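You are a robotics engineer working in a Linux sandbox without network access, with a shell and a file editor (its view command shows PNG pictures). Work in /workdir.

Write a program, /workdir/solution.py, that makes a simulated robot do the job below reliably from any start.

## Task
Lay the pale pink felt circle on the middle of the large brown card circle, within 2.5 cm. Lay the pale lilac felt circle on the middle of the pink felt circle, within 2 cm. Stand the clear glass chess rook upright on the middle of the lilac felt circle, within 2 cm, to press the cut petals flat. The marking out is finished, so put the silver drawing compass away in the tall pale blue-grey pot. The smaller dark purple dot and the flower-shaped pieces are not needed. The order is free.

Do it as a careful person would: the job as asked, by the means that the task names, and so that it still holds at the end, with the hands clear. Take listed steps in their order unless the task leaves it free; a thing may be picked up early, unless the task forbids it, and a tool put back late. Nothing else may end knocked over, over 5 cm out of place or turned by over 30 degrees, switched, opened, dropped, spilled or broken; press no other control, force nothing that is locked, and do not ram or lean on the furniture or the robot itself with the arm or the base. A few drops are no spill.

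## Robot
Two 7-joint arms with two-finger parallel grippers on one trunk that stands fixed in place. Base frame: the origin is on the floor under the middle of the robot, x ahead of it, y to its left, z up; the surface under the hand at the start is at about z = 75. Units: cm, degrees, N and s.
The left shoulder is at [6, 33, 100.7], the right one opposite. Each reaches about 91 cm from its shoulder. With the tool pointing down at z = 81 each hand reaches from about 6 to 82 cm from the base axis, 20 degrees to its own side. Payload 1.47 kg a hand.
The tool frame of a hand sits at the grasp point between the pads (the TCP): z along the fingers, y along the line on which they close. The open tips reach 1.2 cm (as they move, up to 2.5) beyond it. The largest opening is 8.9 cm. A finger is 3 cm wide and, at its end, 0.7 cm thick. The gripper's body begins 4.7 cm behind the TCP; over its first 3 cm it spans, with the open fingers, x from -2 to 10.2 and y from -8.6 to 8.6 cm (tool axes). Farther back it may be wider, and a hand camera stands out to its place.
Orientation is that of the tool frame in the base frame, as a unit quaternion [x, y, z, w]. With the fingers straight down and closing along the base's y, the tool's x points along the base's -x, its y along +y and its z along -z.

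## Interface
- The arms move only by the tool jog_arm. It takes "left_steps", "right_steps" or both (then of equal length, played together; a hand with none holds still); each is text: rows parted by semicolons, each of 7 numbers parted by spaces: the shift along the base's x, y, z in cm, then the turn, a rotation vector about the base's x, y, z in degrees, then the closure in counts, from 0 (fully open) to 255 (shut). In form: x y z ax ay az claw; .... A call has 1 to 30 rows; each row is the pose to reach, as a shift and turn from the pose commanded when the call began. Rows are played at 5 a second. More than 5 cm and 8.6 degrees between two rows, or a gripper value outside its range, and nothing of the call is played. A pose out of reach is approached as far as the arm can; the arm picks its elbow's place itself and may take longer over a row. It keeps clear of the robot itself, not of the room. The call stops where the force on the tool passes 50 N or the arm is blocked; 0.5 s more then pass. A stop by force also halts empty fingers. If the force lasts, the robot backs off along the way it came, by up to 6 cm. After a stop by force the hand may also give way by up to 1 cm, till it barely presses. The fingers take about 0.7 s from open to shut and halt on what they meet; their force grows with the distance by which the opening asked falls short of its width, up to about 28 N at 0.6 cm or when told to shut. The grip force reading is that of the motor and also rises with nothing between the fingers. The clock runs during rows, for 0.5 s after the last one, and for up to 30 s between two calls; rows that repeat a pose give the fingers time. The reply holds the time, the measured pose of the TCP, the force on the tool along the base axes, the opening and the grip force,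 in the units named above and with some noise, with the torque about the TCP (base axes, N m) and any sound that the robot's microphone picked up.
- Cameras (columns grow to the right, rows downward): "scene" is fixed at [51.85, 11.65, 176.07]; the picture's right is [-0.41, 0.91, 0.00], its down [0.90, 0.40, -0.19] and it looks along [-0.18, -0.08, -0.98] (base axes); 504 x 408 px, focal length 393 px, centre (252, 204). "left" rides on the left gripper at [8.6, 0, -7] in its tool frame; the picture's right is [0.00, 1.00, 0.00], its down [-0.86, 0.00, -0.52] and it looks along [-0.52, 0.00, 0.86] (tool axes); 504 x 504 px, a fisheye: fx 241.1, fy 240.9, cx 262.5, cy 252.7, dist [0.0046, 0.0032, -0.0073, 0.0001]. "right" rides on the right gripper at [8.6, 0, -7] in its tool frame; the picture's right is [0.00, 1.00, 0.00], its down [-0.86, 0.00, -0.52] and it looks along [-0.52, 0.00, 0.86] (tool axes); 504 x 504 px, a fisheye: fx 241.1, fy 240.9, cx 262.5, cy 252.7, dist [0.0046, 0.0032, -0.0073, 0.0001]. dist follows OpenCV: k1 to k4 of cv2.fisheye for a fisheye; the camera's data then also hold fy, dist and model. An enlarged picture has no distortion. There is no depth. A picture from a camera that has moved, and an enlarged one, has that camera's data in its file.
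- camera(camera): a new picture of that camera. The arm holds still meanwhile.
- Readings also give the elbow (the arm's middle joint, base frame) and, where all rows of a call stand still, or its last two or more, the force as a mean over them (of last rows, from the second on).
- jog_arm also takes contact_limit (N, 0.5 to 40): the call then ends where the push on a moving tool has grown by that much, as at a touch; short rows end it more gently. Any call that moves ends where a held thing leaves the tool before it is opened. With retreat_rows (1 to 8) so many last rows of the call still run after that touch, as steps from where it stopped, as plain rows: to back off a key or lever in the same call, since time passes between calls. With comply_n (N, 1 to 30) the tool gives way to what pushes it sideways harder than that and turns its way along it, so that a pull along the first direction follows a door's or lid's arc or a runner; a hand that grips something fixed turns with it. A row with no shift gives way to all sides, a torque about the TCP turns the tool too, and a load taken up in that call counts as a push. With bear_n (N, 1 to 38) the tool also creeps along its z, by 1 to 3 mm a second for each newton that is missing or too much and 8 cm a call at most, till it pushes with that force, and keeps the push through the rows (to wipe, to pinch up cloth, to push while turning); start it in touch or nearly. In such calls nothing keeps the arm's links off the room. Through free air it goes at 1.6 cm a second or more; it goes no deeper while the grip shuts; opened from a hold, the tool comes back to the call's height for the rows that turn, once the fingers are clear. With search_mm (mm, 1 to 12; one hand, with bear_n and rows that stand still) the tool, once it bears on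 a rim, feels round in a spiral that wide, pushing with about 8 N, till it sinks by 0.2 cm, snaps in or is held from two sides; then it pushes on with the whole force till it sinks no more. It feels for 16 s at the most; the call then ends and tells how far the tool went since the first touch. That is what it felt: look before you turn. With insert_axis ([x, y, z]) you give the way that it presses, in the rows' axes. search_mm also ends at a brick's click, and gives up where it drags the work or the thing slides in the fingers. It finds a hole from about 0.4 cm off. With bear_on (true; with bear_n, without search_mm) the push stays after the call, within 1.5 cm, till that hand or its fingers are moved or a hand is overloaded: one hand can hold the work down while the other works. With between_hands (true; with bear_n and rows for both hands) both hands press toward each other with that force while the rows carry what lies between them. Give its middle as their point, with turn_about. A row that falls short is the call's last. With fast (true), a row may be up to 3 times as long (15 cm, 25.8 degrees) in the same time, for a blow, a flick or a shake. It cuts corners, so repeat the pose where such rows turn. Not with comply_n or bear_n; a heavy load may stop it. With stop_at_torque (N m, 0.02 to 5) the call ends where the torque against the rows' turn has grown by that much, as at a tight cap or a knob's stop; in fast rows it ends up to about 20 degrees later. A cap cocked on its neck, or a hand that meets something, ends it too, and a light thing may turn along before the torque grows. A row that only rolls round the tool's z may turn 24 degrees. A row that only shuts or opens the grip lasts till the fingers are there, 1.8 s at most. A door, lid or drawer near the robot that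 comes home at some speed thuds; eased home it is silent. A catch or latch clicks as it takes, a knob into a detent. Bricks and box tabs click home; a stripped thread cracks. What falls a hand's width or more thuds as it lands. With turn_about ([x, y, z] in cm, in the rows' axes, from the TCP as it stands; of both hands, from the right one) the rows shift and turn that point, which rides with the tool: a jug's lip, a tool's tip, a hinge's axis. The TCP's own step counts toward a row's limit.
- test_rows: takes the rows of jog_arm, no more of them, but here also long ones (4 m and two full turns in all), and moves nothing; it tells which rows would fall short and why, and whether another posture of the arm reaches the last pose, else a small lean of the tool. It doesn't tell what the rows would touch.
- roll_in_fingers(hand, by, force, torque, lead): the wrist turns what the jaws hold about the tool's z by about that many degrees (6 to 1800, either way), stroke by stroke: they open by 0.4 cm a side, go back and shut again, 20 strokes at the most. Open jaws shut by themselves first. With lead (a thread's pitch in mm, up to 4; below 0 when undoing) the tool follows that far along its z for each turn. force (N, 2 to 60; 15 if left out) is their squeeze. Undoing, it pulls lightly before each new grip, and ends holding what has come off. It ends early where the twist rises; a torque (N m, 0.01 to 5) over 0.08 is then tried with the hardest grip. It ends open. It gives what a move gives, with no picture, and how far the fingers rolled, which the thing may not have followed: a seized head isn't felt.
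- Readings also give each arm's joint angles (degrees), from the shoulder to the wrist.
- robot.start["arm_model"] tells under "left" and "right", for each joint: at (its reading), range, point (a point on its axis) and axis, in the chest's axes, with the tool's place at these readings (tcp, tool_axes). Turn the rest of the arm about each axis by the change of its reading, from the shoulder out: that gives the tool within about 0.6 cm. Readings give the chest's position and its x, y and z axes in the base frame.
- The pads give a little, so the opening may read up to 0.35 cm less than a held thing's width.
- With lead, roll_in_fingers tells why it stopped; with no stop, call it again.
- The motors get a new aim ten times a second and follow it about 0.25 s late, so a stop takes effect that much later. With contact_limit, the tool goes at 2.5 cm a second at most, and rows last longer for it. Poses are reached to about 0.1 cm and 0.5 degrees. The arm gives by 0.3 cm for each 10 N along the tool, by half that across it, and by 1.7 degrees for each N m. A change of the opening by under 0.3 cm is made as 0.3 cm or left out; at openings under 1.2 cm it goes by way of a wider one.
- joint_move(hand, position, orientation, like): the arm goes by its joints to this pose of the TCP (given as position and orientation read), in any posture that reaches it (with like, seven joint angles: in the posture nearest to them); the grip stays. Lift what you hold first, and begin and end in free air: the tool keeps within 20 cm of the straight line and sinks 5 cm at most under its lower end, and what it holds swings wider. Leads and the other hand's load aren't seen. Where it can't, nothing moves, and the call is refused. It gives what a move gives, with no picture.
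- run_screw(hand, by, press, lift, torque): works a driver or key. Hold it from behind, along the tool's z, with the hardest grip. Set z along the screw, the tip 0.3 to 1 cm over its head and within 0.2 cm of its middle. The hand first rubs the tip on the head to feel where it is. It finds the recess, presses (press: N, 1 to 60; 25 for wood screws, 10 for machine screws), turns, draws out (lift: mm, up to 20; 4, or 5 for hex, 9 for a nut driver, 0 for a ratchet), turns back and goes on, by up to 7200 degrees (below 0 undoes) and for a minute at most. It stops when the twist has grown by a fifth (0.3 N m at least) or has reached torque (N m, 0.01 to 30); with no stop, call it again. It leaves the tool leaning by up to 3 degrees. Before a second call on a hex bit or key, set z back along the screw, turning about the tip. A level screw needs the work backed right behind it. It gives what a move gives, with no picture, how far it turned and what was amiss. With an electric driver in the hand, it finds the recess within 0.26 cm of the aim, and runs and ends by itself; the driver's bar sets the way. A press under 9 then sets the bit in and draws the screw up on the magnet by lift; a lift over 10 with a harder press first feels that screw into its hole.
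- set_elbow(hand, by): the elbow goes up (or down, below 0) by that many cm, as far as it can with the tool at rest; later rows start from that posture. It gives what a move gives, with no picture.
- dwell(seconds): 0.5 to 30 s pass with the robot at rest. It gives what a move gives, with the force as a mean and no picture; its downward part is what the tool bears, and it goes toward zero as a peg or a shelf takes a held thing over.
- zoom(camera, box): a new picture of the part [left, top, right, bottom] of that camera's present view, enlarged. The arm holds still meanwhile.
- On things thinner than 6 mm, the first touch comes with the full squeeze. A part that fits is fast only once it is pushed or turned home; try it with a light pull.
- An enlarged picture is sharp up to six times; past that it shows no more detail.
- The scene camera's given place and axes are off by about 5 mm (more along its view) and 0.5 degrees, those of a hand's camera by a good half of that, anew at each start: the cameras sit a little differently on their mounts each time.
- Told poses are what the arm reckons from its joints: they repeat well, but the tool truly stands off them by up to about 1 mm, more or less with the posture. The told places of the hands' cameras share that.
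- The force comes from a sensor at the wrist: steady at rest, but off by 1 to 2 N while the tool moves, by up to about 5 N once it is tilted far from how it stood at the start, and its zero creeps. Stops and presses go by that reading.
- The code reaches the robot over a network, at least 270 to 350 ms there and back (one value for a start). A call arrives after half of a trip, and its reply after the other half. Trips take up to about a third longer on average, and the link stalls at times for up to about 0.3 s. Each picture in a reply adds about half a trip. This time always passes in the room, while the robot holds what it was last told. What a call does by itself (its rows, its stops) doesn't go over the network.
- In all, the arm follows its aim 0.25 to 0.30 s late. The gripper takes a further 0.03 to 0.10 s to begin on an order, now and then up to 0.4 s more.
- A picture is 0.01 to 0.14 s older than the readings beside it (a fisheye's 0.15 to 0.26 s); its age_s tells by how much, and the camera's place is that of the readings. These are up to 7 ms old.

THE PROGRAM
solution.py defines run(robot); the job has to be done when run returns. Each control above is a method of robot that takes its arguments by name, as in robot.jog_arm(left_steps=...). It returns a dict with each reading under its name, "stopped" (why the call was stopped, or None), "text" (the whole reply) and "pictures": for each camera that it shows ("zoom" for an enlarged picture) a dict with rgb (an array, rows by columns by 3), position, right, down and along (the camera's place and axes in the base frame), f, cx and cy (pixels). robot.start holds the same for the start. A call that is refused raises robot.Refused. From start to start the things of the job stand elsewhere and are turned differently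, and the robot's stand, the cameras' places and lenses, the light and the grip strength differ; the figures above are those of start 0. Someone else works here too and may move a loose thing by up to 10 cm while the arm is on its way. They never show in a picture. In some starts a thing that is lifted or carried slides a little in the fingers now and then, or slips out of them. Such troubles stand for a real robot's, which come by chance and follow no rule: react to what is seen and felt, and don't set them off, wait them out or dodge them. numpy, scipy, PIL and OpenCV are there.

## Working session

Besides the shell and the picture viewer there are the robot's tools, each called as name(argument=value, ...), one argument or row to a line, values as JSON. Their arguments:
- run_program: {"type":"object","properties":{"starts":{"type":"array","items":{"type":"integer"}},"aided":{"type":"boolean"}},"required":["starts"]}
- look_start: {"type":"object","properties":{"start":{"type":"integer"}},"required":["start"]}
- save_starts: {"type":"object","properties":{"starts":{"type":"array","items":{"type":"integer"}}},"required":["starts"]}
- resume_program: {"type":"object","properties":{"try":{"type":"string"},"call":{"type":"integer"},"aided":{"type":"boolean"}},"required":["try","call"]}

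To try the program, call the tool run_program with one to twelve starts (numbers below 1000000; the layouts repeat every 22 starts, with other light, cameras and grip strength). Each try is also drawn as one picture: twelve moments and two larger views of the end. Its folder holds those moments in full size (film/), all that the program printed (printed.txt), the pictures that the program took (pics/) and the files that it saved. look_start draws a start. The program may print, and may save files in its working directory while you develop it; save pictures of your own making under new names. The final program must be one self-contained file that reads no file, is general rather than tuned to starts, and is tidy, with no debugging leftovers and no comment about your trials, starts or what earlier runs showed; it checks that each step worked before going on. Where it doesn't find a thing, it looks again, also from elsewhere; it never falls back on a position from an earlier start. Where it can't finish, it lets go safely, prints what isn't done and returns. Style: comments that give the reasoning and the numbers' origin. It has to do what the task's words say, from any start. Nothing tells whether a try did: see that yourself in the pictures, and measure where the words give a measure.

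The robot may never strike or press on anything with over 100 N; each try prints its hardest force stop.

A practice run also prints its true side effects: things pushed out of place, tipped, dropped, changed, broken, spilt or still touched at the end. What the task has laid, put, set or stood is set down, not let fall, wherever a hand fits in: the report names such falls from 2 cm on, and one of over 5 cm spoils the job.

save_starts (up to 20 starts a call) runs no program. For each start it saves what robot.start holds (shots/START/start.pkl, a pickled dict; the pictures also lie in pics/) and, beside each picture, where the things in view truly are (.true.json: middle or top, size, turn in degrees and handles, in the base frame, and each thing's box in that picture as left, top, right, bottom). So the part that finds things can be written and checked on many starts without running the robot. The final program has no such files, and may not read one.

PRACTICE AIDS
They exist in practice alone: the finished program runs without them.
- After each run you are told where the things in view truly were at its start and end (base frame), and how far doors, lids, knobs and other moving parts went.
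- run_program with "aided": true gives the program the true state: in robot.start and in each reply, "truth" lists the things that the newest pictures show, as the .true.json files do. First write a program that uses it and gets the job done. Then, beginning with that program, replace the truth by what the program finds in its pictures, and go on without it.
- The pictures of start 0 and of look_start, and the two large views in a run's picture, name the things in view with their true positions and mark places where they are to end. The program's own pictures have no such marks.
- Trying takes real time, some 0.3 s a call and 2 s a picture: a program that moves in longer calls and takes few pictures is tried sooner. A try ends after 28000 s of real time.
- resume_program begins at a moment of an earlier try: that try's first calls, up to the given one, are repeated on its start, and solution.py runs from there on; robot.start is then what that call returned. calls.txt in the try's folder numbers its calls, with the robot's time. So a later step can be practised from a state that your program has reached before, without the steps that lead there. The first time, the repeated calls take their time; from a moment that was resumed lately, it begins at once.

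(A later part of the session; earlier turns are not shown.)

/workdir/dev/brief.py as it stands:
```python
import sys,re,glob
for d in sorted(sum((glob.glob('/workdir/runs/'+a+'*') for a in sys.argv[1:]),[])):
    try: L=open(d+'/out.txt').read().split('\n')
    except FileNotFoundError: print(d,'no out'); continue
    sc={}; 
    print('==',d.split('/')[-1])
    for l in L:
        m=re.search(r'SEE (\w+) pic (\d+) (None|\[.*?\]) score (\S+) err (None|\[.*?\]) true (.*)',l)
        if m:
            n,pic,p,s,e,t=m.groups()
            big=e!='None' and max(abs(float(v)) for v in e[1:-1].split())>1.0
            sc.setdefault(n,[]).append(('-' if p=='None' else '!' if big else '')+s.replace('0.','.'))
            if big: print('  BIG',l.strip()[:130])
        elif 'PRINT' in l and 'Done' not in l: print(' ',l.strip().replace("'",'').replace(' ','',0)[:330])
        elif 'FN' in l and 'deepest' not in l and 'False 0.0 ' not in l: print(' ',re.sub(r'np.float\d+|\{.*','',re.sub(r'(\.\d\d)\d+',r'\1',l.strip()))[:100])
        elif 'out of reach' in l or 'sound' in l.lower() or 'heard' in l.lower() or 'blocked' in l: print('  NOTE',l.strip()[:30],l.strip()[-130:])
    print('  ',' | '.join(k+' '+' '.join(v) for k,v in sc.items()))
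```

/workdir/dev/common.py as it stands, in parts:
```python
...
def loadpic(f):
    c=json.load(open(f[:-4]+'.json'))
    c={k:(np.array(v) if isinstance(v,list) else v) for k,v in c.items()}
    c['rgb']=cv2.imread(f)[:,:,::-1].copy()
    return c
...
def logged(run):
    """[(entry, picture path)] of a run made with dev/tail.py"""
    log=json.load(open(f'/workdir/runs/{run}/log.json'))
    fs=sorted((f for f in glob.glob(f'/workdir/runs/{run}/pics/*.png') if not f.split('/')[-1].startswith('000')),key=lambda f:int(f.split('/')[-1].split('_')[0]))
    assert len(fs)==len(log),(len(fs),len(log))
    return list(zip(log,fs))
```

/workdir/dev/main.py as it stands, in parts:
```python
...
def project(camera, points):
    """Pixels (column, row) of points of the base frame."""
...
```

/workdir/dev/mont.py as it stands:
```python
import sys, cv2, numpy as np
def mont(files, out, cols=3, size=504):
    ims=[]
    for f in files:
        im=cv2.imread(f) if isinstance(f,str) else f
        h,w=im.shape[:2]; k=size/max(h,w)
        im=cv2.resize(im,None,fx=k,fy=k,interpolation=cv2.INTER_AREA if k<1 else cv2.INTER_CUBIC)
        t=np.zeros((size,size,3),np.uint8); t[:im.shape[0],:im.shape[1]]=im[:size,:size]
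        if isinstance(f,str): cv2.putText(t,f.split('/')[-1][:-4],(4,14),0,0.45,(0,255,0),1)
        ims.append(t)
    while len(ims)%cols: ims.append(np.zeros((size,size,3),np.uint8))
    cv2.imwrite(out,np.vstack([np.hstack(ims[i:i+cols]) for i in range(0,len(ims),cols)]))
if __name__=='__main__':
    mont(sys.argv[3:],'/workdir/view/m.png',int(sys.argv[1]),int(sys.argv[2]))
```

run_program(
  starts=[2011,2012,2013,2014,2015,2016,2017],
  aided=true,
)

```text
start 2011: the program ran to its end; ended at 347 s after 195 calls; force stops 0; side effects: none; picture: runs/023_start2011/film.png
truly, at the start (base frame, cm): pink felt circle middle [39.9, -7.7, 75.1], its own corners [[37.8, -5.5, 75.1], [37.8, -9.7, 75.1], [42.0, -9.8, 75.1], [42.1, -5.6, 75.1]], 100% lying open; large card circle middle [59.0, -6.0, 75.0], its own corners [[53.3, -0.3, 75.0], [53.3, -11.7, 75.0], [64.7, -11.7, 75.0], [64.7, -0.3, 75.0]], 100% lying open; lilac felt circle middle [40.0, -14.5, 75.1], its own corners [[37.9, -12.4, 75.1], [37.9, -16.6, 75.1], [42.1, -16.6, 75.1], [42.1, -12.4, 75.1]], 100% lying open; glass chess rook middle [48.2, 21.4, 77.8], turned -171.0 degrees; drawing compass middle [42.0, 2.8, 75.4], turned 8.0 degrees; pencil pot middle [69.3, 31.0, 79.7], turned -175.0 degrees; lilac felt sheet middle [41.4, 36.4, 75.4], its own corners [[31.8, 47.4, 75.3], [29.7, 25.8, 75.1], [50.6, 23.3, 75.4], [49.8, 49.8, 75.4]], 100% lying open; small white felt dot middle [46.5, -8.5, 75.1], its own corners [[45.1, -7.1, 75.1], [45.1, -9.9, 75.1], [47.9, -9.9, 75.1], [47.9, -7.1, 75.1]], 100% lying open; compass leg middle [43.6, -0.5, 75.3], turned to 48.1 degrees (shut 8.0, open 90.0); cutting mat middle [49.6, 30.6, 75.1], turned -90.0 degrees; light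 felt leaf middle [46.5, -17.1, 75.1], its own corners [[45.2, -14.6, 75.1], [45.8, -18.4, 75.1], [47.8, -19.5, 75.1], [47.2, -15.6, 75.1]], 100% lying open; short pencil middle [54.5, 34.5, 75.7], turned -78.0 degrees; medium card circle middle [55.5, 24.3, 75.3], its own corners [[53.3, 26.5, 75.3], [53.3, 22.2, 75.3], [57.7, 22.2, 75.3], [57.7, 26.5, 75.3]], 100% lying open; dark felt leaf middle [51.2, -21.6, 75.1], its own corners [[48.5, -20.2, 75.1], [49.6, -22.3, 75.1], [53.5, -22.8, 75.1], [52.4, -20.7, 75.1]], 100% lying open; pink felt sheet middle [42.2, 47.8, 75.4], its own corners [[30.8, 56.0, 75.1], [29.6, 42.8, 75.1], [49.0, 35.4, 75.5], [52.0, 62.1, 75.2]], 100% lying open; glue gun switch middle [40.0, -38.0, 87.6], slid to 0.0 (shut 0.0, open 1.2)
truly, at the end (base frame, cm): pink felt circle middle [58.6, -6.3, 75.3], its own corners [[56.4, -4.3, 75.5], [56.6, -8.5, 75.2], [60.8, -8.2, 75.6], [60.6, -4.1, 75.3]], 100% lying open; large card circle middle [58.9, -6.2, 75.0], its own corners [[53.2, -0.5, 75.0], [53.2, -12.0, 75.0], [64.7, -11.9, 75.0], [64.6, -0.5, 75.0]], 100% lying open; lilac felt circle middle [58.4, -6.3, 75.5], its own corners [[56.3, -4.4, 75.8], [56.4, -8.5, 75.5], [60.6, -8.1, 75.9], [60.5, -4.1, 75.5]], 100% lying open; glass chess rook middle [58.4, -6.1, 77.9], turned -172.0 degrees; drawing compass middle [71.4, 32.3, 80.7], turned -57.0 degrees; pencil pot middle [69.3, 31.0, 79.7], turned -175.0 degrees; glue gun switch middle [40.0, -38.0, 87.6], slid to 0.0 (shut 0.0, open 1.2); glue stick middle [40.0, -44.6, 85.7], slid to 0.0 (shut 0.0, open 6.8); cordless glue gun middle [40.0, -35.9, 81.1], turned -90.0 degrees; work light switch middle [40.6, -66.4, 98.4], turned to 14.0 degrees (shut -14.0, open 14.0);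 lilac felt sheet middle [41.4, 36.4, 75.4], its own corners [[31.8, 47.4, 75.3], [29.7, 25.8, 75.1], [50.6, 23.3, 75.4], [49.8, 49.8, 75.4]], 100% lying open; pink felt sheet middle [42.2, 47.8, 75.4], its own corners [[30.8, 56.0, 75.1], [29.6, 42.8, 75.1], [49.0, 35.4, 75.5], [52.0, 62.1, 75.2]], 100% lying open; pink felt flower middle [33.0, -27.0, 75.1], its own corners [[31.3, -24.7, 75.1], [30.2, -27.9, 75.1], [35.8, -27.9, 75.1], [34.7, -24.7, 75.1]], 100% lying open; small purple felt dot middle [32.0, -21.0, 75.1], its own corners [[30.6, -19.6, 75.1], [30.6, -22.4, 75.1], [33.4, -22.4, 75.1], [33.4, -19.6, 75.1]], 100% lying open; coral felt flower middle [38.8, -21.8, 75.1], its own corners [[37.1, -19.5, 75.1], [36.0, -22.7, 75.1], [41.6, -22.7, 75.1], [40.5, -19.5, 75.1]], 100% lying open; cutting mat middle [49.6, 30.6, 75.1], turned -90.0 degrees
truly, parts that move: compass leg turns from 8 (shut) to 90 (open) degrees: 48.1 at the start, 15.6 to 48.1 on the way, 15.6 at the end; glue gun switch slides from 0 (shut) to 12 (open) mm: 0 at the start, 0 to 0 on the way, 0 at the end; glue stick slides from 0 (shut) to 68 (open) mm: 0 at the start, 0 to 0 on the way, 0 at the end; glue gun trigger slides from 0 (shut) to 12 (open) mm: -0 at the start, -0 to -0 on the way, -0 at the end; work light switch turns from -14 (shut) to 14 (open) degrees: 14 at the start, 14 to 14 on the way, 14 at the end
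Done: the stack is built, and the compass is in the pot.

start 2012: the program ran to its end; ended at 319 s after 163 calls; force stops 0; side effects: none; picture: runs/023_start2012/film.png
truly, at the start (base frame, cm): pink felt circle middle [40.0, -17.5, 75.1], its own corners [[37.9, -15.4, 75.1], [37.9, -19.6, 75.1], [42.1, -19.6, 75.1], [42.1, -15.4, 75.1]], 100% lying open; large card circle middle [59.0, -16.0, 75.0], its own corners [[53.3, -10.3, 75.0], [53.3, -21.7, 75.0], [64.7, -21.7, 75.0], [64.7, -10.3, 75.0]], 100% lying open; lilac felt circle middle [40.0, -24.5, 75.1], its own corners [[37.9, -22.4, 75.1], [37.9, -26.6, 75.1], [42.1, -26.6, 75.1], [42.1, -22.4, 75.1]], 100% lying open; glass chess rook middle [51.0, 8.3, 77.8], turned -150.0 degrees; drawing compass middle [31.6, -16.7, 75.4], turned -103.0 degrees; pencil pot middle [69.0, 16.0, 79.7], turned -90.0 degrees; small white felt dot middle [46.5, -18.5, 75.1], its own corners [[45.1, -17.1, 75.1], [45.1, -19.9, 75.1], [47.9, -19.9, 75.1], [47.9, -17.1, 75.1]], 100% lying open; light felt leaf middle [46.5, -27.1, 75.1], its own corners [[45.2, -24.6, 75.1], [45.8, -28.4, 75.1], [47.8, -29.5, 75.1], [47.2, -25.6, 75.1]], 100% lying open; coral felt flower middle [38.8, -31.8, 75.1], its own corners [[37.1, -29.5, 75.1], [36.0, -32.7, 75.1], [41.6, -32.7, 75.1], [40.5, -29.5, 75.1]], 100% lying open; compass leg middle [27.9, -17.0, 75.1], turned to 48.1 degrees (shut 8.0, open 90.0); glue gun switch middle [40.0, -48.0, 87.6], slid to 0.0 (shut 0.0, open 1.2); dark felt leaf middle [51.2, -31.6, 75.1], its own corners [[48.5, -30.2, 75.1], [49.6, -32.3, 75.1], [53.5, -32.8, 75.1], [52.4, -30.7, 75.1]], 100% lying open; small purple felt dot middle [32.0, -31.0, 75.1], its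 own corners [[30.6, -29.6, 75.1], [30.6, -32.4, 75.1], [33.4, -32.4, 75.1], [33.4, -29.6, 75.1]], 100% lying open; lilac felt sheet middle [41.4, 26.4, 75.4], its own corners [[31.8, 37.4, 75.3], [29.7, 15.8, 75.1], [50.6, 13.3, 75.4], [49.8, 39.8, 75.4]], 100% lying open; glue gun trigger middle [40.0, -46.2, 82.1], slid to -0.0 (shut 0.0, open 1.2); cutting mat middle [49.6, 20.6, 75.1], turned -90.0 degrees
truly, at the end (base frame, cm): pink felt circle middle [58.6, -17.0, 75.3], its own corners [[56.3, -15.1, 75.4], [56.7, -19.2, 75.5], [60.9, -18.8, 75.7], [60.6, -14.7, 75.3]], 100% lying open; large card circle middle [58.8, -16.3, 75.0], its own corners [[53.1, -10.5, 75.0], [53.1, -21.9, 75.0], [64.5, -22.0, 75.0], [64.6, -10.6, 75.0]], 100% lying open; lilac felt circle middle [58.4, -16.9, 75.5], its own corners [[56.2, -15.1, 75.7], [56.4, -19.1, 75.7], [60.6, -18.8, 75.9], [60.4, -14.7, 75.5]], 100% lying open; glass chess rook middle [58.3, -16.8, 77.9], turned -150.0 degrees; drawing compass middle [71.7, 15.6, 80.8], turned -118.0 degrees; pencil pot middle [69.0, 16.0, 79.7], turned -90.0 degrees; glue gun switch middle [40.0, -48.0, 87.6], slid to 0.0 (shut 0.0, open 1.2); glue stick middle [40.0, -54.6, 85.7], slid to 0.0 (shut 0.0, open 6.8); cordless glue gun middle [40.0, -45.9, 81.1], turned -90.0 degrees; pink felt flower middle [33.0, -37.0, 75.1], its own corners [[31.3, -34.7, 75.1], [30.2, -37.9, 75.1], [35.8, -37.9, 75.1], [34.7, -34.7, 75.1]], 100% lying open; small purple felt dot middle [32.0, -31.0, 75.1], its own corners [[30.6, -29.6, 75.1], [30.6, -32.4, 75.1], [33.4, -32.4, 75.1], [33.4, -29.6, 75.1]], 100% lying open; pink felt sheet middle [42.2, 37.8, 75.4], its own corners [[30.8, 46.0, 75.1], [29.6, 32.8, 75.1], [49.0, 25.4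, 75.5], [52.0, 52.1, 75.2]], 100% lying open; coral felt flower middle [38.8, -31.8, 75.1], its own corners [[37.1, -29.5, 75.1], [36.0, -32.7, 75.1], [41.6, -32.7, 75.1], [40.5, -29.5, 75.1]], 100% lying open; lilac felt sheet middle [41.4, 26.4, 75.4], its own corners [[31.8, 37.4, 75.3], [29.7, 15.8, 75.1], [50.6, 13.3, 75.4], [49.8, 39.8, 75.4]], 100% lying open; light felt leaf middle [46.5, -27.1, 75.1], its own corners [[45.2, -24.6, 75.1], [45.8, -28.4, 75.1], [47.8, -29.5, 75.1], [47.2, -25.6, 75.1]], 100% lying open; dark felt leaf middle [51.2, -31.6, 75.1], its own corners [[48.5, -30.2, 75.1], [49.6, -32.3, 75.1], [53.5, -32.8, 75.1], [52.4, -30.7, 75.1]], 100% lying open
truly, parts that move: compass leg turns from 8 (shut) to 90 (open) degrees: 48.1 at the start, 16.5 to 48.1 on the way, 16.5 at the end; glue gun switch slides from 0 (shut) to 12 (open) mm: 0 at the start, 0 to 0 on the way, 0 at the end; glue gun trigger slides from 0 (shut) to 12 (open) mm: -0 at the start, -0 to -0 on the way, -0 at the end; glue stick slides from 0 (shut) to 68 (open) mm: 0 at the start, 0 to 0 on the way, 0 at the end
Done: the stack is built, and the compass is in the pot.

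start 2013: the program ran to its end; ended at 364 s after 194 calls; force stops 0; side effects: none; picture: runs/023_start2013/film.png
truly, at the start (base frame, cm): pink felt circle middle [35.0, -17.5, 75.1], its own corners [[32.9, -15.4, 75.1], [32.9, -19.6, 75.1], [37.1, -19.6, 75.1], [37.1, -15.4, 75.1]], 100% lying open; large card circle middle [54.0, -16.0, 75.0], its own corners [[48.3, -10.3, 75.0], [48.3, -21.7, 75.0], [59.7, -21.7, 75.0], [59.7, -10.3, 75.0]], 100% lying open; lilac felt circle middle [35.0, -24.5, 75.1], its own corners [[32.9, -22.4, 75.1], [32.9, -26.6, 75.1], [37.1, -26.6, 75.1], [37.1, -22.4, 75.1]], 100% lying open; glass chess rook middle [40.9, 5.1, 77.8], turned -65.0 degrees; drawing compass middle [30.7, -7.9, 75.4], turned -150.0 degrees; pencil pot middle [64.0, 16.0, 79.7], turned -90.0 degrees; cutting mat middle [44.6, 20.6, 75.1], turned -90.0 degrees; medium card circle middle [50.5, 14.3, 75.3], its own corners [[48.3, 16.5, 75.3], [48.3, 12.2, 75.3], [52.7, 12.2, 75.3], [52.7, 16.5, 75.3]], 100% lying open; lilac felt sheet middle [36.4, 26.4, 75.4], its own corners [[26.8, 37.4, 75.3], [24.7, 15.8, 75.1], [45.6, 13.3, 75.4], [44.8, 39.8, 75.4]], 100% lying open; small card circle middle [54.6, 8.9, 75.3], its own corners [[53.2, 10.3, 75.3], [53.2, 7.5, 75.3], [55.9, 7.5, 75.3], [55.9, 10.3, 75.3]], 100% lying open; short pencil middle [49.5, 24.5, 75.7], turned -78.0 degrees; compass leg middle [28.0, -5.4, 75.5], turned to 48.1 degrees (shut 8.0, open 90.0); wooden stuffing stick middle [58.5, 5.2, 75.9], turned -108.0 degrees; small white felt dot middle [41.5, -18.5, 75.1], its own corners [[40.1, -17.1, 75.1], [40.1, -19.9, 75.1], [42.9, -19.9, 75.1], [42.9, -17.1, 75.1]], 100% lying open; pink felt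 sheet middle [37.2, 37.8, 75.4], its own corners [[25.8, 46.0, 75.1], [24.6, 32.8, 75.1], [44.0, 25.4, 75.5], [47.0, 52.1, 75.2]], 100% lying open; purple felt offcut middle [55.8, 31.9, 75.4], its own corners [[52.3, 42.5, 75.4], [50.8, 21.7, 75.4], [62.6, 18.6, 75.7], [55.2, 45.0, 75.3]], 100% lying open
truly, at the end (base frame, cm): pink felt circle middle [53.7, -16.3, 75.3], its own corners [[51.5, -14.3, 75.5], [51.6, -18.5, 75.4], [55.8, -18.2, 75.6], [55.7, -14.1, 75.3]], 100% lying open; large card circle middle [54.0, -16.4, 75.0], its own corners [[48.2, -10.7, 75.0], [48.3, -22.1, 75.0], [59.7, -22.1, 75.0], [59.7, -10.6, 75.0]], 100% lying open; lilac felt circle middle [53.3, -16.3, 75.5], its own corners [[51.2, -14.4, 75.9], [51.3, -18.4, 75.6], [55.5, -18.2, 75.8], [55.4, -14.2, 75.6]], 100% lying open; glass chess rook middle [53.3, -16.3, 77.9], turned -71.0 degrees; drawing compass middle [66.1, 16.8, 80.6], turned -67.0 degrees; pencil pot middle [64.0, 16.0, 79.7], turned -90.0 degrees; glue gun switch middle [35.0, -48.0, 87.6], slid to 0.0 (shut 0.0, open 1.2); glue stick middle [35.0, -54.6, 85.7], slid to 0.0 (shut 0.0, open 6.8); cordless glue gun middle [35.0, -45.9, 81.1], turned -90.0 degrees; pink felt sheet middle [37.2, 37.8, 75.4], its own corners [[25.8, 46.0, 75.1], [24.6, 32.8, 75.1], [44.0, 25.4, 75.5], [47.0, 52.1, 75.2]], 100% lying open; pink felt flower middle [28.0, -37.0, 75.1], its own corners [[26.3, -34.7, 75.1], [25.2, -37.9, 75.1], [30.8, -37.9, 75.1], [29.7, -34.7, 75.1]], 100% lying open; coral felt flower middle [33.8, -31.8, 75.1], its own corners [[32.1, -29.5, 75.1], [31.0, -32.7, 75.1], [36.6, -32.7, 75.1], [35.5, -29.5, 75.1]], 100% lying open; small purple felt dot middle [27.0, -31.0, 75.1], its own corners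 [[25.6, -29.6, 75.1], [25.6, -32.4, 75.1], [28.4, -32.4, 75.1], [28.4, -29.6, 75.1]], 100% lying open; lilac felt sheet middle [36.4, 26.4, 75.4], its own corners [[26.8, 37.4, 75.3], [24.7, 15.8, 75.1], [45.6, 13.3, 75.4], [44.8, 39.8, 75.4]], 100% lying open; light felt leaf middle [41.5, -27.1, 75.1], its own corners [[40.2, -24.6, 75.1], [40.8, -28.4, 75.1], [42.8, -29.5, 75.1], [42.2, -25.6, 75.1]], 100% lying open; dark felt leaf middle [46.2, -31.6, 75.1], its own corners [[43.5, -30.2, 75.1], [44.6, -32.3, 75.1], [48.5, -32.8, 75.1], [47.4, -30.7, 75.1]], 100% lying open
truly, parts that move: compass leg turns from 8 (shut) to 90 (open) degrees: 48.1 at the start, 17.9 to 48.1 on the way, 17.9 at the end; doll leg turns from -12 (shut) to 85 (open) degrees: -0 at the start, -0 to -0 on the way, -0 at the end; doll ear turns from -60 (shut) to 60 (open) degrees: 0.1 at the start, 0.1 to 0.1 on the way, 0.1 at the end; near doll arm turns from -40 (shut) to 170 (open) degrees: 0 at the start, 0 to 0 on the way, 0 at the end; glue gun switch slides from 0 (shut) to 12 (open) mm: 0 at the start, 0 to 0 on the way, 0 at the end; glue gun trigger slides from 0 (shut) to 12 (open) mm: -0 at the start, -0 to -0 on the way, -0 at the end; glue stick slides from 0 (shut) to 68 (open) mm: 0 at the start, 0 to 0 on the way, 0 at the end
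Done: the stack is built, and the compass is in the pot.

start 2014: the program ran to its end; ended at 324 s after 165 calls; force stops 0; side effects: none; picture: runs/023_start2014/film.png
truly, at the start (base frame, cm): pink felt circle middle [40.0, -17.5, 75.1], its own corners [[37.9, -15.4, 75.1], [37.9, -19.6, 75.1], [42.1, -19.6, 75.1], [42.1, -15.4, 75.1]], 100% lying open; large card circle middle [59.0, -16.0, 75.0], its own corners [[53.3, -10.3, 75.0], [53.3, -21.7, 75.0], [64.7, -21.7, 75.0], [64.7, -10.3, 75.0]], 100% lying open; lilac felt circle middle [40.0, -24.5, 75.1], its own corners [[37.9, -22.4, 75.1], [37.9, -26.6, 75.1], [42.1, -26.6, 75.1], [42.1, -22.4, 75.1]], 100% lying open; glass chess rook middle [49.3, 8.4, 77.8], turned -166.0 degrees; drawing compass middle [31.4, -13.1, 75.4], turned 105.0 degrees; pencil pot middle [69.0, 16.0, 79.7], turned -90.0 degrees; compass leg middle [34.5, -11.2, 75.3], turned to 48.1 degrees (shut 8.0, open 90.0); lilac felt sheet middle [41.4, 26.4, 75.4], its own corners [[31.8, 37.4, 75.3], [29.7, 15.8, 75.1], [50.6, 13.3, 75.4], [49.8, 39.8, 75.4]], 100% lying open; cutting mat middle [49.6, 20.6, 75.1], turned -90.0 degrees; small white felt dot middle [46.5, -18.5, 75.1], its own corners [[45.1, -17.1, 75.1], [45.1, -19.9, 75.1], [47.9, -19.9, 75.1], [47.9, -17.1, 75.1]], 100% lying open; medium card circle middle [55.5, 14.3, 75.3], its own corners [[53.3, 16.5, 75.3], [53.3, 12.2, 75.3], [57.7, 12.2, 75.3], [57.7, 16.5, 75.3]], 100% lying open; glue gun switch middle [40.0, -48.0, 87.6], slid to 0.0 (shut 0.0, open 1.2); light felt leaf middle [46.5, -27.0, 75.1], its own corners [[45.2, -24.5, 75.1], [45.8, -28.4, 75.1], [47.8, -29.5, 75.1], [47.2, -25.6, 75.1]], 100% lying open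; small purple felt dot middle [32.0, -31.0, 75.1], its own corners [[30.6, -29.6, 75.1], [30.6, -32.4, 75.1], [33.4, -32.4, 75.1], [33.4, -29.6, 75.1]], 100% lying open; coral felt flower middle [38.8, -31.8, 75.1], its own corners [[37.1, -29.5, 75.1], [36.0, -32.7, 75.1], [41.6, -32.7, 75.1], [40.5, -29.5, 75.1]], 100% lying open; short pencil middle [54.5, 24.5, 75.7], turned -78.0 degrees
truly, at the end (base frame, cm): pink felt circle middle [58.5, -15.9, 75.3], its own corners [[56.2, -14.0, 75.4], [56.5, -18.1, 75.4], [60.7, -17.8, 75.6], [60.4, -13.7, 75.3]], 100% lying open; large card circle middle [58.8, -16.0, 75.0], its own corners [[53.1, -10.3, 75.0], [53.0, -21.8, 75.0], [64.5, -21.8, 75.0], [64.5, -10.3, 75.0]], 100% lying open; lilac felt circle middle [58.3, -15.7, 75.5], its own corners [[56.1, -13.7, 75.7], [56.3, -17.8, 75.6], [60.5, -17.6, 75.9], [60.3, -13.6, 75.6]], 100% lying open; glass chess rook middle [58.3, -15.5, 77.9], turned -168.0 degrees; drawing compass middle [71.3, 16.4, 81.0], turned -84.0 degrees; pencil pot middle [69.0, 16.0, 79.7], turned -90.0 degrees; glue gun switch middle [40.0, -48.0, 87.6], slid to 0.0 (shut 0.0, open 1.2); glue stick middle [40.0, -54.6, 85.7], slid to 0.0 (shut 0.0, open 6.8); cordless glue gun middle [40.0, -45.9, 81.1], turned -90.0 degrees; pink felt flower middle [33.0, -37.0, 75.1], its own corners [[31.3, -34.7, 75.1], [30.2, -37.9, 75.1], [35.8, -37.9, 75.1], [34.7, -34.7, 75.1]], 100% lying open; small purple felt dot middle [32.0, -31.0, 75.1], its own corners [[30.6, -29.6, 75.1], [30.6, -32.4, 75.1], [33.4, -32.4, 75.1], [33.4, -29.6, 75.1]], 100% lying open; pink felt sheet middle [42.2, 37.8, 75.4], its own corners [[30.7, 46.0, 75.1], [29.6, 32.8, 75.1], [49.0, 25.4, 75.5], [52.0, 52.1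, 75.2]], 100% lying open; coral felt flower middle [38.8, -31.8, 75.1], its own corners [[37.1, -29.5, 75.1], [36.0, -32.7, 75.1], [41.6, -32.7, 75.1], [40.5, -29.5, 75.1]], 100% lying open; lilac felt sheet middle [41.4, 26.4, 75.4], its own corners [[31.8, 37.4, 75.3], [29.7, 15.8, 75.1], [50.6, 13.3, 75.4], [49.8, 39.8, 75.4]], 100% lying open; light felt leaf middle [46.5, -27.0, 75.1], its own corners [[45.2, -24.5, 75.1], [45.8, -28.4, 75.1], [47.8, -29.5, 75.1], [47.2, -25.6, 75.1]], 100% lying open; dark felt leaf middle [51.2, -31.6, 75.1], its own corners [[48.5, -30.2, 75.1], [49.6, -32.3, 75.1], [53.5, -32.8, 75.1], [52.4, -30.7, 75.1]], 100% lying open
truly, parts that move: compass leg turns from 8 (shut) to 90 (open) degrees: 48.1 at the start, 13 to 48.1 on the way, 13 at the end; glue gun switch slides from 0 (shut) to 12 (open) mm: 0 at the start, 0 to 0 on the way, 0 at the end; doll leg turns from -12 (shut) to 85 (open) degrees: -0 at the start, -0 to -0 on the way, -0 at the end; doll ear turns from -60 (shut) to 60 (open) degrees: 0.1 at the start, 0.1 to 0.1 on the way, 0.1 at the end; glue gun trigger slides from 0 (shut) to 12 (open) mm: -0 at the start, -0 to -0 on the way, -0 at the end; glue stick slides from 0 (shut) to 68 (open) mm: 0 at the start, 0 to 0 on the way, 0 at the end
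Done: the stack is built, and the compass is in the pot.

start 2015: the program ran to its end; ended at 319 s after 172 calls; force stops 0; side effects: none; picture: runs/023_start2015/film.png
truly, at the start (base frame, cm): pink felt circle middle [40.0, -17.5, 75.1], its own corners [[37.9, -15.4, 75.1], [37.9, -19.6, 75.1], [42.1, -19.6, 75.1], [42.1, -15.4, 75.1]], 100% lying open; large card circle middle [59.0, -16.0, 75.0], its own corners [[53.3, -10.3, 75.0], [53.3, -21.7, 75.0], [64.7, -21.7, 75.0], [64.7, -10.3, 75.0]], 100% lying open; lilac felt circle middle [40.0, -24.5, 75.1], its own corners [[37.9, -22.4, 75.1], [37.9, -26.6, 75.1], [42.1, -26.6, 75.1], [42.1, -22.4, 75.1]], 100% lying open; glass chess rook middle [35.0, 3.5, 77.8], turned 21.0 degrees; drawing compass middle [37.5, -7.7, 75.4], turned -54.0 degrees; pencil pot middle [69.0, 16.0, 79.7], turned -90.0 degrees; cutting mat middle [49.6, 20.6, 75.1], turned -90.0 degrees; medium card circle middle [55.5, 14.3, 75.3], its own corners [[53.3, 16.5, 75.3], [53.3, 12.2, 75.3], [57.7, 12.2, 75.3], [57.7, 16.5, 75.3]], 100% lying open; lilac felt sheet middle [41.4, 26.4, 75.4], its own corners [[31.8, 37.4, 75.3], [29.7, 15.8, 75.1], [50.6, 13.3, 75.4], [49.8, 39.8, 75.4]], 100% lying open; short pencil middle [54.5, 24.5, 75.7], turned -78.0 degrees; small card circle middle [59.6, 8.9, 75.3], its own corners [[58.2, 10.3, 75.3], [58.2, 7.5, 75.3], [60.9, 7.5, 75.3], [60.9, 10.3, 75.3]], 100% lying open; wooden stuffing stick middle [63.5, 5.2, 75.9], turned -108.0 degrees; compass leg middle [35.3, -10.6, 75.3], turned to 48.1 degrees (shut 8.0, open 90.0); small white felt dot middle [46.5, -18.5, 75.1], its own corners [[45.1, -17.1, 75.1], [45.1, -19.9, 75.1], [47.9, -19.9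, 75.1], [47.9, -17.1, 75.1]], 100% lying open; purple felt offcut middle [60.8, 31.9, 75.4], its own corners [[57.3, 42.5, 75.4], [55.8, 21.7, 75.4], [67.6, 18.6, 75.7], [60.2, 45.0, 75.3]], 100% lying open; pink felt sheet middle [42.2, 37.8, 75.4], its own corners [[30.8, 46.0, 75.1], [29.6, 32.8, 75.1], [49.0, 25.4, 75.5], [52.0, 52.1, 75.2]], 100% lying open
truly, at the end (base frame, cm): pink felt circle middle [58.9, -16.5, 75.3], its own corners [[56.7, -14.5, 75.5], [56.8, -18.6, 75.5], [61.0, -18.5, 75.6], [60.9, -14.3, 75.2]], 100% lying open; large card circle middle [58.9, -16.1, 75.0], its own corners [[53.2, -10.3, 75.0], [53.2, -21.8, 75.0], [64.7, -21.8, 75.0], [64.6, -10.3, 75.0]], 100% lying open; lilac felt circle middle [58.9, -16.5, 75.5], its own corners [[56.7, -14.5, 75.7], [56.8, -18.5, 75.8], [61.0, -18.3, 76.0], [60.9, -14.3, 75.4]], 100% lying open; glass chess rook middle [59.1, -16.3, 77.9], turned 24.0 degrees; drawing compass middle [71.2, 15.9, 80.7], turned -89.0 degrees; pencil pot middle [69.0, 16.0, 79.7], turned -90.0 degrees; glue gun switch middle [40.0, -48.0, 87.6], slid to 0.0 (shut 0.0, open 1.2); glue stick middle [40.0, -54.6, 85.7], slid to 0.0 (shut 0.0, open 6.8); cordless glue gun middle [40.0, -45.9, 81.1], turned -90.0 degrees; pink felt flower middle [33.0, -37.0, 75.1], its own corners [[31.3, -34.7, 75.1], [30.2, -37.9, 75.1], [35.8, -37.9, 75.1], [34.7, -34.7, 75.1]], 100% lying open; small purple felt dot middle [32.0, -31.0, 75.1], its own corners [[30.6, -29.6, 75.1], [30.6, -32.4, 75.1], [33.4, -32.4, 75.1], [33.4, -29.6, 75.1]], 100% lying open; pink felt sheet middle [42.2, 37.8, 75.4], its own corners [[30.8, 46.0, 75.1], [29.6, 32.8, 75.1], [49.0, 25.4, 75.5], [52.0, 52.1, 75.2]], 100% lying open; coral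 felt flower middle [38.8, -31.8, 75.1], its own corners [[37.1, -29.5, 75.1], [36.0, -32.7, 75.1], [41.6, -32.7, 75.1], [40.5, -29.5, 75.1]], 100% lying open; lilac felt sheet middle [41.4, 26.4, 75.4], its own corners [[31.8, 37.4, 75.3], [29.7, 15.8, 75.1], [50.6, 13.3, 75.4], [49.8, 39.8, 75.4]], 100% lying open; light felt leaf middle [46.5, -27.1, 75.1], its own corners [[45.2, -24.6, 75.1], [45.8, -28.4, 75.1], [47.8, -29.5, 75.1], [47.2, -25.6, 75.1]], 100% lying open; dark felt leaf middle [51.2, -31.6, 75.1], its own corners [[48.5, -30.2, 75.1], [49.6, -32.3, 75.1], [53.5, -32.8, 75.1], [52.4, -30.7, 75.1]], 100% lying open
truly, parts that move: compass leg turns from 8 (shut) to 90 (open) degrees: 48.1 at the start, 18.6 to 48.1 on the way, 18.6 at the end; doll leg turns from -12 (shut) to 85 (open) degrees: -0 at the start, -0 to -0 on the way, -0 at the end; doll ear turns from -60 (shut) to 60 (open) degrees: 0.1 at the start, 0.1 to 0.1 on the way, 0.1 at the end; glue gun switch slides from 0 (shut) to 12 (open) mm: 0 at the start, 0 to 0 on the way, 0 at the end; glue gun trigger slides from 0 (shut) to 12 (open) mm: -0 at the start, -0 to -0 on the way, -0 at the end; glue stick slides from 0 (shut) to 68 (open) mm: 0 at the start, 0 to 0 on the way, 0 at the end
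Done: the stack is built, and the compass is in the pot.

start 2016: the program ran to its end; ended at 327 s after 175 calls; force stops 0; side effects: none; picture: runs/023_start2016/film.png
truly, at the start (base frame, cm): pink felt circle middle [50.0, -7.5, 75.1], its own corners [[47.9, -5.4, 75.1], [47.9, -9.6, 75.1], [52.1, -9.6, 75.1], [52.1, -5.4, 75.1]], 100% lying open; large card circle middle [69.0, -6.0, 75.0], its own corners [[63.3, -0.3, 75.0], [63.3, -11.7, 75.0], [74.7, -11.7, 75.0], [74.7, -0.3, 75.0]], 100% lying open; lilac felt circle middle [50.0, -14.5, 75.1], its own corners [[47.9, -12.4, 75.1], [47.9, -16.6, 75.1], [52.1, -16.6, 75.1], [52.1, -12.4, 75.1]], 100% lying open; glass chess rook middle [61.2, 9.2, 77.8], turned 160.0 degrees; drawing compass middle [55.1, 0.0, 75.4], turned 26.0 degrees; pencil pot middle [73.7, 28.6, 79.9], turned 175.0 degrees; lilac felt sheet middle [51.4, 36.4, 75.4], its own corners [[41.8, 47.4, 75.3], [39.7, 25.8, 75.1], [60.6, 23.3, 75.4], [59.8, 49.8, 75.4]], 100% lying open; small purple felt dot middle [42.0, -21.0, 75.1], its own corners [[40.6, -19.6, 75.1], [40.6, -22.4, 75.1], [43.4, -22.4, 75.1], [43.4, -19.6, 75.1]], 100% lying open; glue gun switch middle [50.0, -38.0, 87.6], slid to 0.0 (shut 0.0, open 1.2); cutting mat middle [59.6, 30.6, 75.1], turned -90.0 degrees; coral felt flower middle [48.8, -21.8, 75.1], its own corners [[47.1, -19.5, 75.1], [46.0, -22.7, 75.1], [51.6, -22.7, 75.1], [50.5, -19.5, 75.1]], 100% lying open; pink felt flower middle [43.0, -27.0, 75.1], its own corners [[41.3, -24.7, 75.1], [40.2, -27.9, 75.1], [45.8, -27.9, 75.1], [44.7, -24.7, 75.1]], 100% lying open; small white felt dot middle [56.5, -8.5, 75.1], its own corners [[55.1, -7.1, 75.1], [55.1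, -9.9, 75.1], [57.9, -9.9, 75.1], [57.9, -7.1, 75.1]], 100% lying open; medium card circle middle [65.5, 24.3, 75.3], its own corners [[63.3, 26.5, 75.3], [63.3, 22.2, 75.3], [67.7, 22.2, 75.3], [67.7, 26.5, 75.3]], 100% lying open; glue gun trigger middle [50.0, -36.2, 82.1], slid to -0.0 (shut 0.0, open 1.2); light felt leaf middle [56.5, -17.0, 75.1], its own corners [[55.2, -14.5, 75.1], [55.8, -18.4, 75.1], [57.8, -19.5, 75.1], [57.2, -15.6, 75.1]], 100% lying open
truly, at the end (base frame, cm): pink felt circle middle [68.7, -6.6, 75.3], its own corners [[66.5, -4.6, 75.7], [66.6, -8.7, 75.3], [70.9, -8.6, 75.5], [70.7, -4.4, 75.3]], 100% lying open; large card circle middle [68.9, -6.1, 75.0], its own corners [[63.2, -0.4, 75.0], [63.2, -11.8, 75.0], [74.6, -11.8, 75.0], [74.6, -0.4, 75.0]], 100% lying open; lilac felt circle middle [68.7, -6.6, 75.5], its own corners [[66.6, -4.7, 75.9], [66.7, -8.7, 75.5], [70.9, -8.5, 75.7], [70.8, -4.4, 75.5]], 100% lying open; glass chess rook middle [68.8, -6.7, 77.9], turned 160.0 degrees; drawing compass middle [74.9, 29.7, 80.8], turned -39.0 degrees; pencil pot middle [73.7, 28.6, 79.9], turned 175.0 degrees; glue gun switch middle [50.0, -38.0, 87.6], slid to 0.0 (shut 0.0, open 1.2); glue stick middle [50.0, -44.6, 85.7], slid to 0.0 (shut 0.0, open 6.8); cordless glue gun middle [50.0, -35.9, 81.1], turned -90.0 degrees; pink felt flower middle [43.0, -27.0, 75.1], its own corners [[41.3, -24.7, 75.1], [40.2, -27.9, 75.1], [45.8, -27.9, 75.1], [44.7, -24.7, 75.1]], 100% lying open; lilac felt sheet middle [51.4, 36.4, 75.4], its own corners [[41.8, 47.4, 75.3], [39.7, 25.8, 75.1], [60.6, 23.3, 75.4], [59.8, 49.8, 75.4]], 100% lying open; pink felt sheet middle [52.2, 47.8, 75.4], its own corners [[40.7, 56.0, 75.1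], [39.6, 42.8, 75.1], [59.0, 35.4, 75.5], [62.0, 62.1, 75.2]], 100% lying open; small purple felt dot middle [42.0, -21.0, 75.1], its own corners [[40.6, -19.6, 75.1], [40.6, -22.4, 75.1], [43.4, -22.4, 75.1], [43.4, -19.6, 75.1]], 100% lying open; coral felt flower middle [48.8, -21.8, 75.1], its own corners [[47.1, -19.5, 75.1], [46.0, -22.7, 75.1], [51.6, -22.7, 75.1], [50.5, -19.5, 75.1]], 100% lying open; cutting mat middle [59.6, 30.7, 75.1], turned -90.0 degrees
truly, parts that move: glue gun switch slides from 0 (shut) to 12 (open) mm: 0 at the start, 0 to 0 on the way, 0 at the end; glue gun trigger slides from 0 (shut) to 12 (open) mm: -0 at the start, -0 to -0 on the way, -0 at the end; compass leg turns from 8 (shut) to 90 (open) degrees: 48.1 at the start, 14.7 to 48.1 on the way, 14.7 at the end; glue stick slides from 0 (shut) to 68 (open) mm: 0 at the start, 0 to 0 on the way, 0 at the end; work light switch turns from -14 (shut) to 14 (open) degrees: 14 at the start, 14 to 14 on the way, 14 at the end
Done: the stack is built, and the compass is in the pot.

start 2017: the program ran to its end; ended at 318 s after 164 calls; force stops 0; side effects: none; picture: runs/023_start2017/film.png
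truly, at the start (base frame, cm): pink felt circle middle [40.0, -17.5, 75.1], its own corners [[37.9, -15.4, 75.1], [37.9, -19.6, 75.1], [42.1, -19.6, 75.1], [42.1, -15.4, 75.1]], 100% lying open; large card circle middle [59.0, -16.0, 75.0], its own corners [[53.3, -10.3, 75.0], [53.3, -21.7, 75.0], [64.7, -21.7, 75.0], [64.7, -10.3, 75.0]], 100% lying open; lilac felt circle middle [40.0, -24.5, 75.1], its own corners [[37.9, -22.4, 75.1], [37.9, -26.6, 75.1], [42.1, -26.6, 75.1], [42.1, -22.4, 75.1]], 100% lying open; glass chess rook middle [44.1, 4.6, 77.8], turned -12.0 degrees; drawing compass middle [41.8, -8.3, 75.4], turned 13.0 degrees; pencil pot middle [69.0, 16.0, 79.7], turned -90.0 degrees; cutting mat middle [49.6, 20.6, 75.1], turned -90.0 degrees; lilac felt sheet middle [41.4, 26.4, 75.4], its own corners [[31.8, 37.4, 75.3], [29.7, 15.8, 75.1], [50.6, 13.3, 75.4], [49.8, 39.8, 75.4]], 100% lying open; short pencil middle [54.5, 24.5, 75.7], turned -78.0 degrees; medium card circle middle [55.5, 14.3, 75.3], its own corners [[53.3, 16.5, 75.3], [53.3, 12.2, 75.3], [57.7, 12.2, 75.3], [57.7, 16.5, 75.3]], 100% lying open; small card circle middle [59.6, 8.9, 75.3], its own corners [[58.2, 10.3, 75.3], [58.2, 7.5, 75.3], [60.9, 7.5, 75.3], [60.9, 10.3, 75.3]], 100% lying open; pink felt sheet middle [42.2, 37.8, 75.4], its own corners [[30.7, 46.0, 75.1], [29.6, 32.8, 75.1], [49.0, 25.4, 75.5], [52.0, 52.1, 75.2]], 100% lying open; purple felt offcut middle [60.8, 31.9, 75.4], its own corners [[57.3, 42.5, 75.4], [55.8, 21.7, 75.4], [67.6, 18.6, 75.7], [60.2, 45.0, 75.3]], 100% lying open; wooden stuffing stick middle [63.5, 5.3, 75.9], turned -108.0 degrees; glue gun switch middle [40.0, -48.0, 87.6], slid to 0.0 (shut 0.0, open 1.2); compass leg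 middle [43.6, -11.5, 75.4], turned to 48.1 degrees (shut 8.0, open 90.0)
truly, at the end (base frame, cm): pink felt circle middle [58.4, -16.4, 75.3], its own corners [[56.2, -14.5, 75.6], [56.4, -18.6, 75.4], [60.6, -18.3, 75.6], [60.4, -14.2, 75.3]], 100% lying open; large card circle middle [58.7, -16.1, 75.0], its own corners [[53.0, -10.3, 75.0], [52.9, -21.8, 75.0], [64.4, -21.9, 75.0], [64.5, -10.4, 75.0]], 100% lying open; lilac felt circle middle [58.3, -16.4, 75.5], its own corners [[56.1, -14.5, 75.8], [56.3, -18.6, 75.6], [60.5, -18.3, 75.8], [60.3, -14.3, 75.6]], 100% lying open; glass chess rook middle [58.2, -16.4, 77.9], turned -9.0 degrees; drawing compass middle [71.1, 15.7, 80.7], turned -86.0 degrees; pencil pot middle [69.0, 16.0, 79.7], turned -90.0 degrees; glue gun switch middle [40.0, -48.0, 87.6], slid to 0.0 (shut 0.0, open 1.2); glue stick middle [40.0, -54.6, 85.7], slid to 0.0 (shut 0.0, open 6.8); cordless glue gun middle [40.0, -45.9, 81.1], turned -90.0 degrees; pink felt flower middle [33.0, -37.0, 75.1], its own corners [[31.3, -34.7, 75.1], [30.2, -37.9, 75.1], [35.8, -37.9, 75.1], [34.7, -34.7, 75.1]], 100% lying open; small purple felt dot middle [32.0, -31.0, 75.1], its own corners [[30.6, -29.6, 75.1], [30.6, -32.4, 75.1], [33.4, -32.4, 75.1], [33.4, -29.6, 75.1]], 100% lying open; pink felt sheet middle [42.2, 37.8, 75.4], its own corners [[30.7, 46.0, 75.1], [29.6, 32.8, 75.1], [49.0, 25.4, 75.5], [52.0, 52.1, 75.2]], 100% lying open; coral felt flower middle [38.8, -31.8, 75.1], its own corners [[37.1, -29.5, 75.1], [36.0, -32.7, 75.1], [41.6, -32.7, 75.1], [40.5, -29.5, 75.1]], 100% lying open; lilac felt sheet middle [41.4, 26.4, 75.4], its own corners [[31.8, 37.4, 75.3], [29.7, 15.8, 75.1], [50.6, 13.3, 75.4], [49.8, 39.8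, 75.4]], 100% lying open; light felt leaf middle [46.5, -27.0, 75.1], its own corners [[45.2, -24.5, 75.1], [45.8, -28.4, 75.1], [47.8, -29.5, 75.1], [47.2, -25.6, 75.1]], 100% lying open; dark felt leaf middle [51.2, -31.6, 75.1], its own corners [[48.5, -30.2, 75.1], [49.6, -32.3, 75.1], [53.5, -32.8, 75.1], [52.4, -30.7, 75.1]], 100% lying open
truly, parts that move: glue gun switch slides from 0 (shut) to 12 (open) mm: 0 at the start, 0 to 0 on the way, 0 at the end; compass leg turns from 8 (shut) to 90 (open) degrees: 48.1 at the start, 16.2 to 48.1 on the way, 16.2 at the end; doll leg turns from -12 (shut) to 85 (open) degrees: -0 at the start, -0 to -0 on the way, -0 at the end; doll ear turns from -60 (shut) to 60 (open) degrees: 0.1 at the start, 0.1 to 0.1 on the way, 0.1 at the end; glue gun trigger slides from 0 (shut) to 12 (open) mm: -0 at the start, -0 to -0 on the way, -0 at the end; glue stick slides from 0 (shut) to 68 (open) mm: 0 at the start, 0 to 0 on the way, 0 at the end
Done: the stack is built, and the compass is in the pot.
```

```bash
cd /workdir; python3 dev/brief.py 023 | cut -c1-420
```

```text
== 023_start2011
  0 FN see_held_compass ((1.5), (0.25)) 1.03 
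  0 FN pot_is_filled True 0.14 
  BIG 0 SEE rook pic 155 [ 31.86 -24.42] score 0.35 err [-16.34 -45.82] true [48.2 21.4]
  BIG 0 SEE rook pic 162 [ 31.85 -24.41] score 0.34 err [-16.35 -45.81] true [48.2 21.4]
   pink .91 .83 .90 .84 .90 .89 .90 .90 .87 .90 .88 -.44 -.39 | pot .76 .78 .72 | compass .82 .80 .78 | card .85 .71 .83 .84 .84 | lilac .88 .90 .91 .73 .78 .81 | rook -.31 -.18 -.23 -.23 -.22 -.27 -.27 !.35 -.29 !.34 -.29 .64 .58 .49 .90
== 023_start2012
  0 FN see_held_compass ((0.0), (0.25)) 0.93 
  0 FN pot_is_filled True 0.08 
   pink .87 .86 .87 .94 .93 .91 .85 .85 .86 .93 .86 -.18 -.28 | pot .84 .75 .78 | compass .65 .64 .61 | card .83 .67 .80 .82 .82 | lilac .79 .80 .80 .86 .85 .84 | rook -.16 .48 .54 .54 .85
== 023_start2013
  0 FN see_held_compass ((-1.5), (0.75)) 0.86 
  0 FN pot_is_filled True 0.15 
  BIG 0 SEE rook pic 154 [ 69.19 -11.94] score 0.42 err [ 34.29 -18.64] true [34.9  6.7]
  BIG 0 SEE rook pic 161 [ 69.15 -11.96] score 0.42 err [ 34.25 -18.66] true [34.9  6.7]
   pink .90 .92 .91 .91 .90 .91 .88 .83 .82 .95 .94 -.17 -.22 | pot .84 .76 .80 | compass .77 .76 .76 | card .87 .76 .85 .86 .86 | lilac .85 .88 .88 .91 .94 .89 | rook .39 .61 -.09 -.15 -.25 -.23 !.42 -.23 !.42 -.22 .53 .59 .49 .89
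== 023_start2014
  0 FN see_held_compass ((9.0), (0.25)) 0.88 
  0 FN pot_is_filled True 0.12 
   pink .95 .95 .95 .96 .96 .95 .94 .96 .89 .99 .99 -.10 -.13 | pot .86 .76 .78 | compass .80 .79 .77 | card .85 .66 .84 .84 .85 | lilac .91 .93 .94 .95 .99 .96 | rook -.15 .50 .52 .51 .84
== 023_start2015
  0 FN see_held_compass ((-3.0), (0.0)) 0.81 
  0 FN pot_is_filled True 0.16 
   pink .96 .88 .92 .94 .92 .92 .93 .95 .90 .89 .99 .94 -.09 -.12 | pot .84 .84 .79 .78 | compass .79 .77 .75 | card .87 .93 .65 .85 .87 .87 | lilac .92 .94 .96 .96 .96 .96 | rook -.16 -.18 .53 .65 .62 .91
== 023_start2016
  0 FN see_held_compass ((0.0), (0.0)) 0.97 
  0 FN pot_is_filled True 0.17 
   pink .94 .90 .95 .95 .94 .94 .93 .94 .90 .95 .98 -.10 -.12 | pot .76 .74 .70 | compass .80 .79 .78 | card .84 .68 .82 .83 .84 | lilac .92 .93 .94 .95 .96 .96 | rook -.22 -.16 -.11 -.21 -.12 .67 .61 .58 .82
== 023_start2017
  0 FN see_held_compass ((0.0), (0.0)) 0.96 
  0 FN pot_is_filled True 0.12 
   pink .93 .94 .87 .93 .91 .92 .91 .91 .93 .83 .98 .95 -.14 -.19 | pot .84 .73 .74 | compass .81 .79 .78 | card .86 .93 .71 .83 .84 .84 | lilac .88 .90 .91 .92 .95 .92 | rook .51 .61 .54 .90
```

```bash
cd /workdir/dev; cat > t23.py <<'E'
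from common import *
from mont import mont
import main as M
ims=[]
for run,ns,pt in (('023_start2013',(154,158),(69.19,-11.94)),('023_start2011',(155,159),(31.86,-24.42))):
    for e,f in logged(run):
        if e['tag']=='see_rook' and e['n'] in ns:
            p=loadpic(f); im=p['rgb'][:,:,::-1].copy()
            for z,c in ((80,(0,0,255)),(75.6,(0,255,0))):
                u=M.project(p,[*pt,z]); cv2.drawMarker(im,(int(u[0]),int(u[1])),c,cv2.MARKER_CROSS,8)
            ims.append(im)
mont(ims,'/workdir/view/m.png',4,340)
E
python3 t23.py
```

```text
(no output)
```

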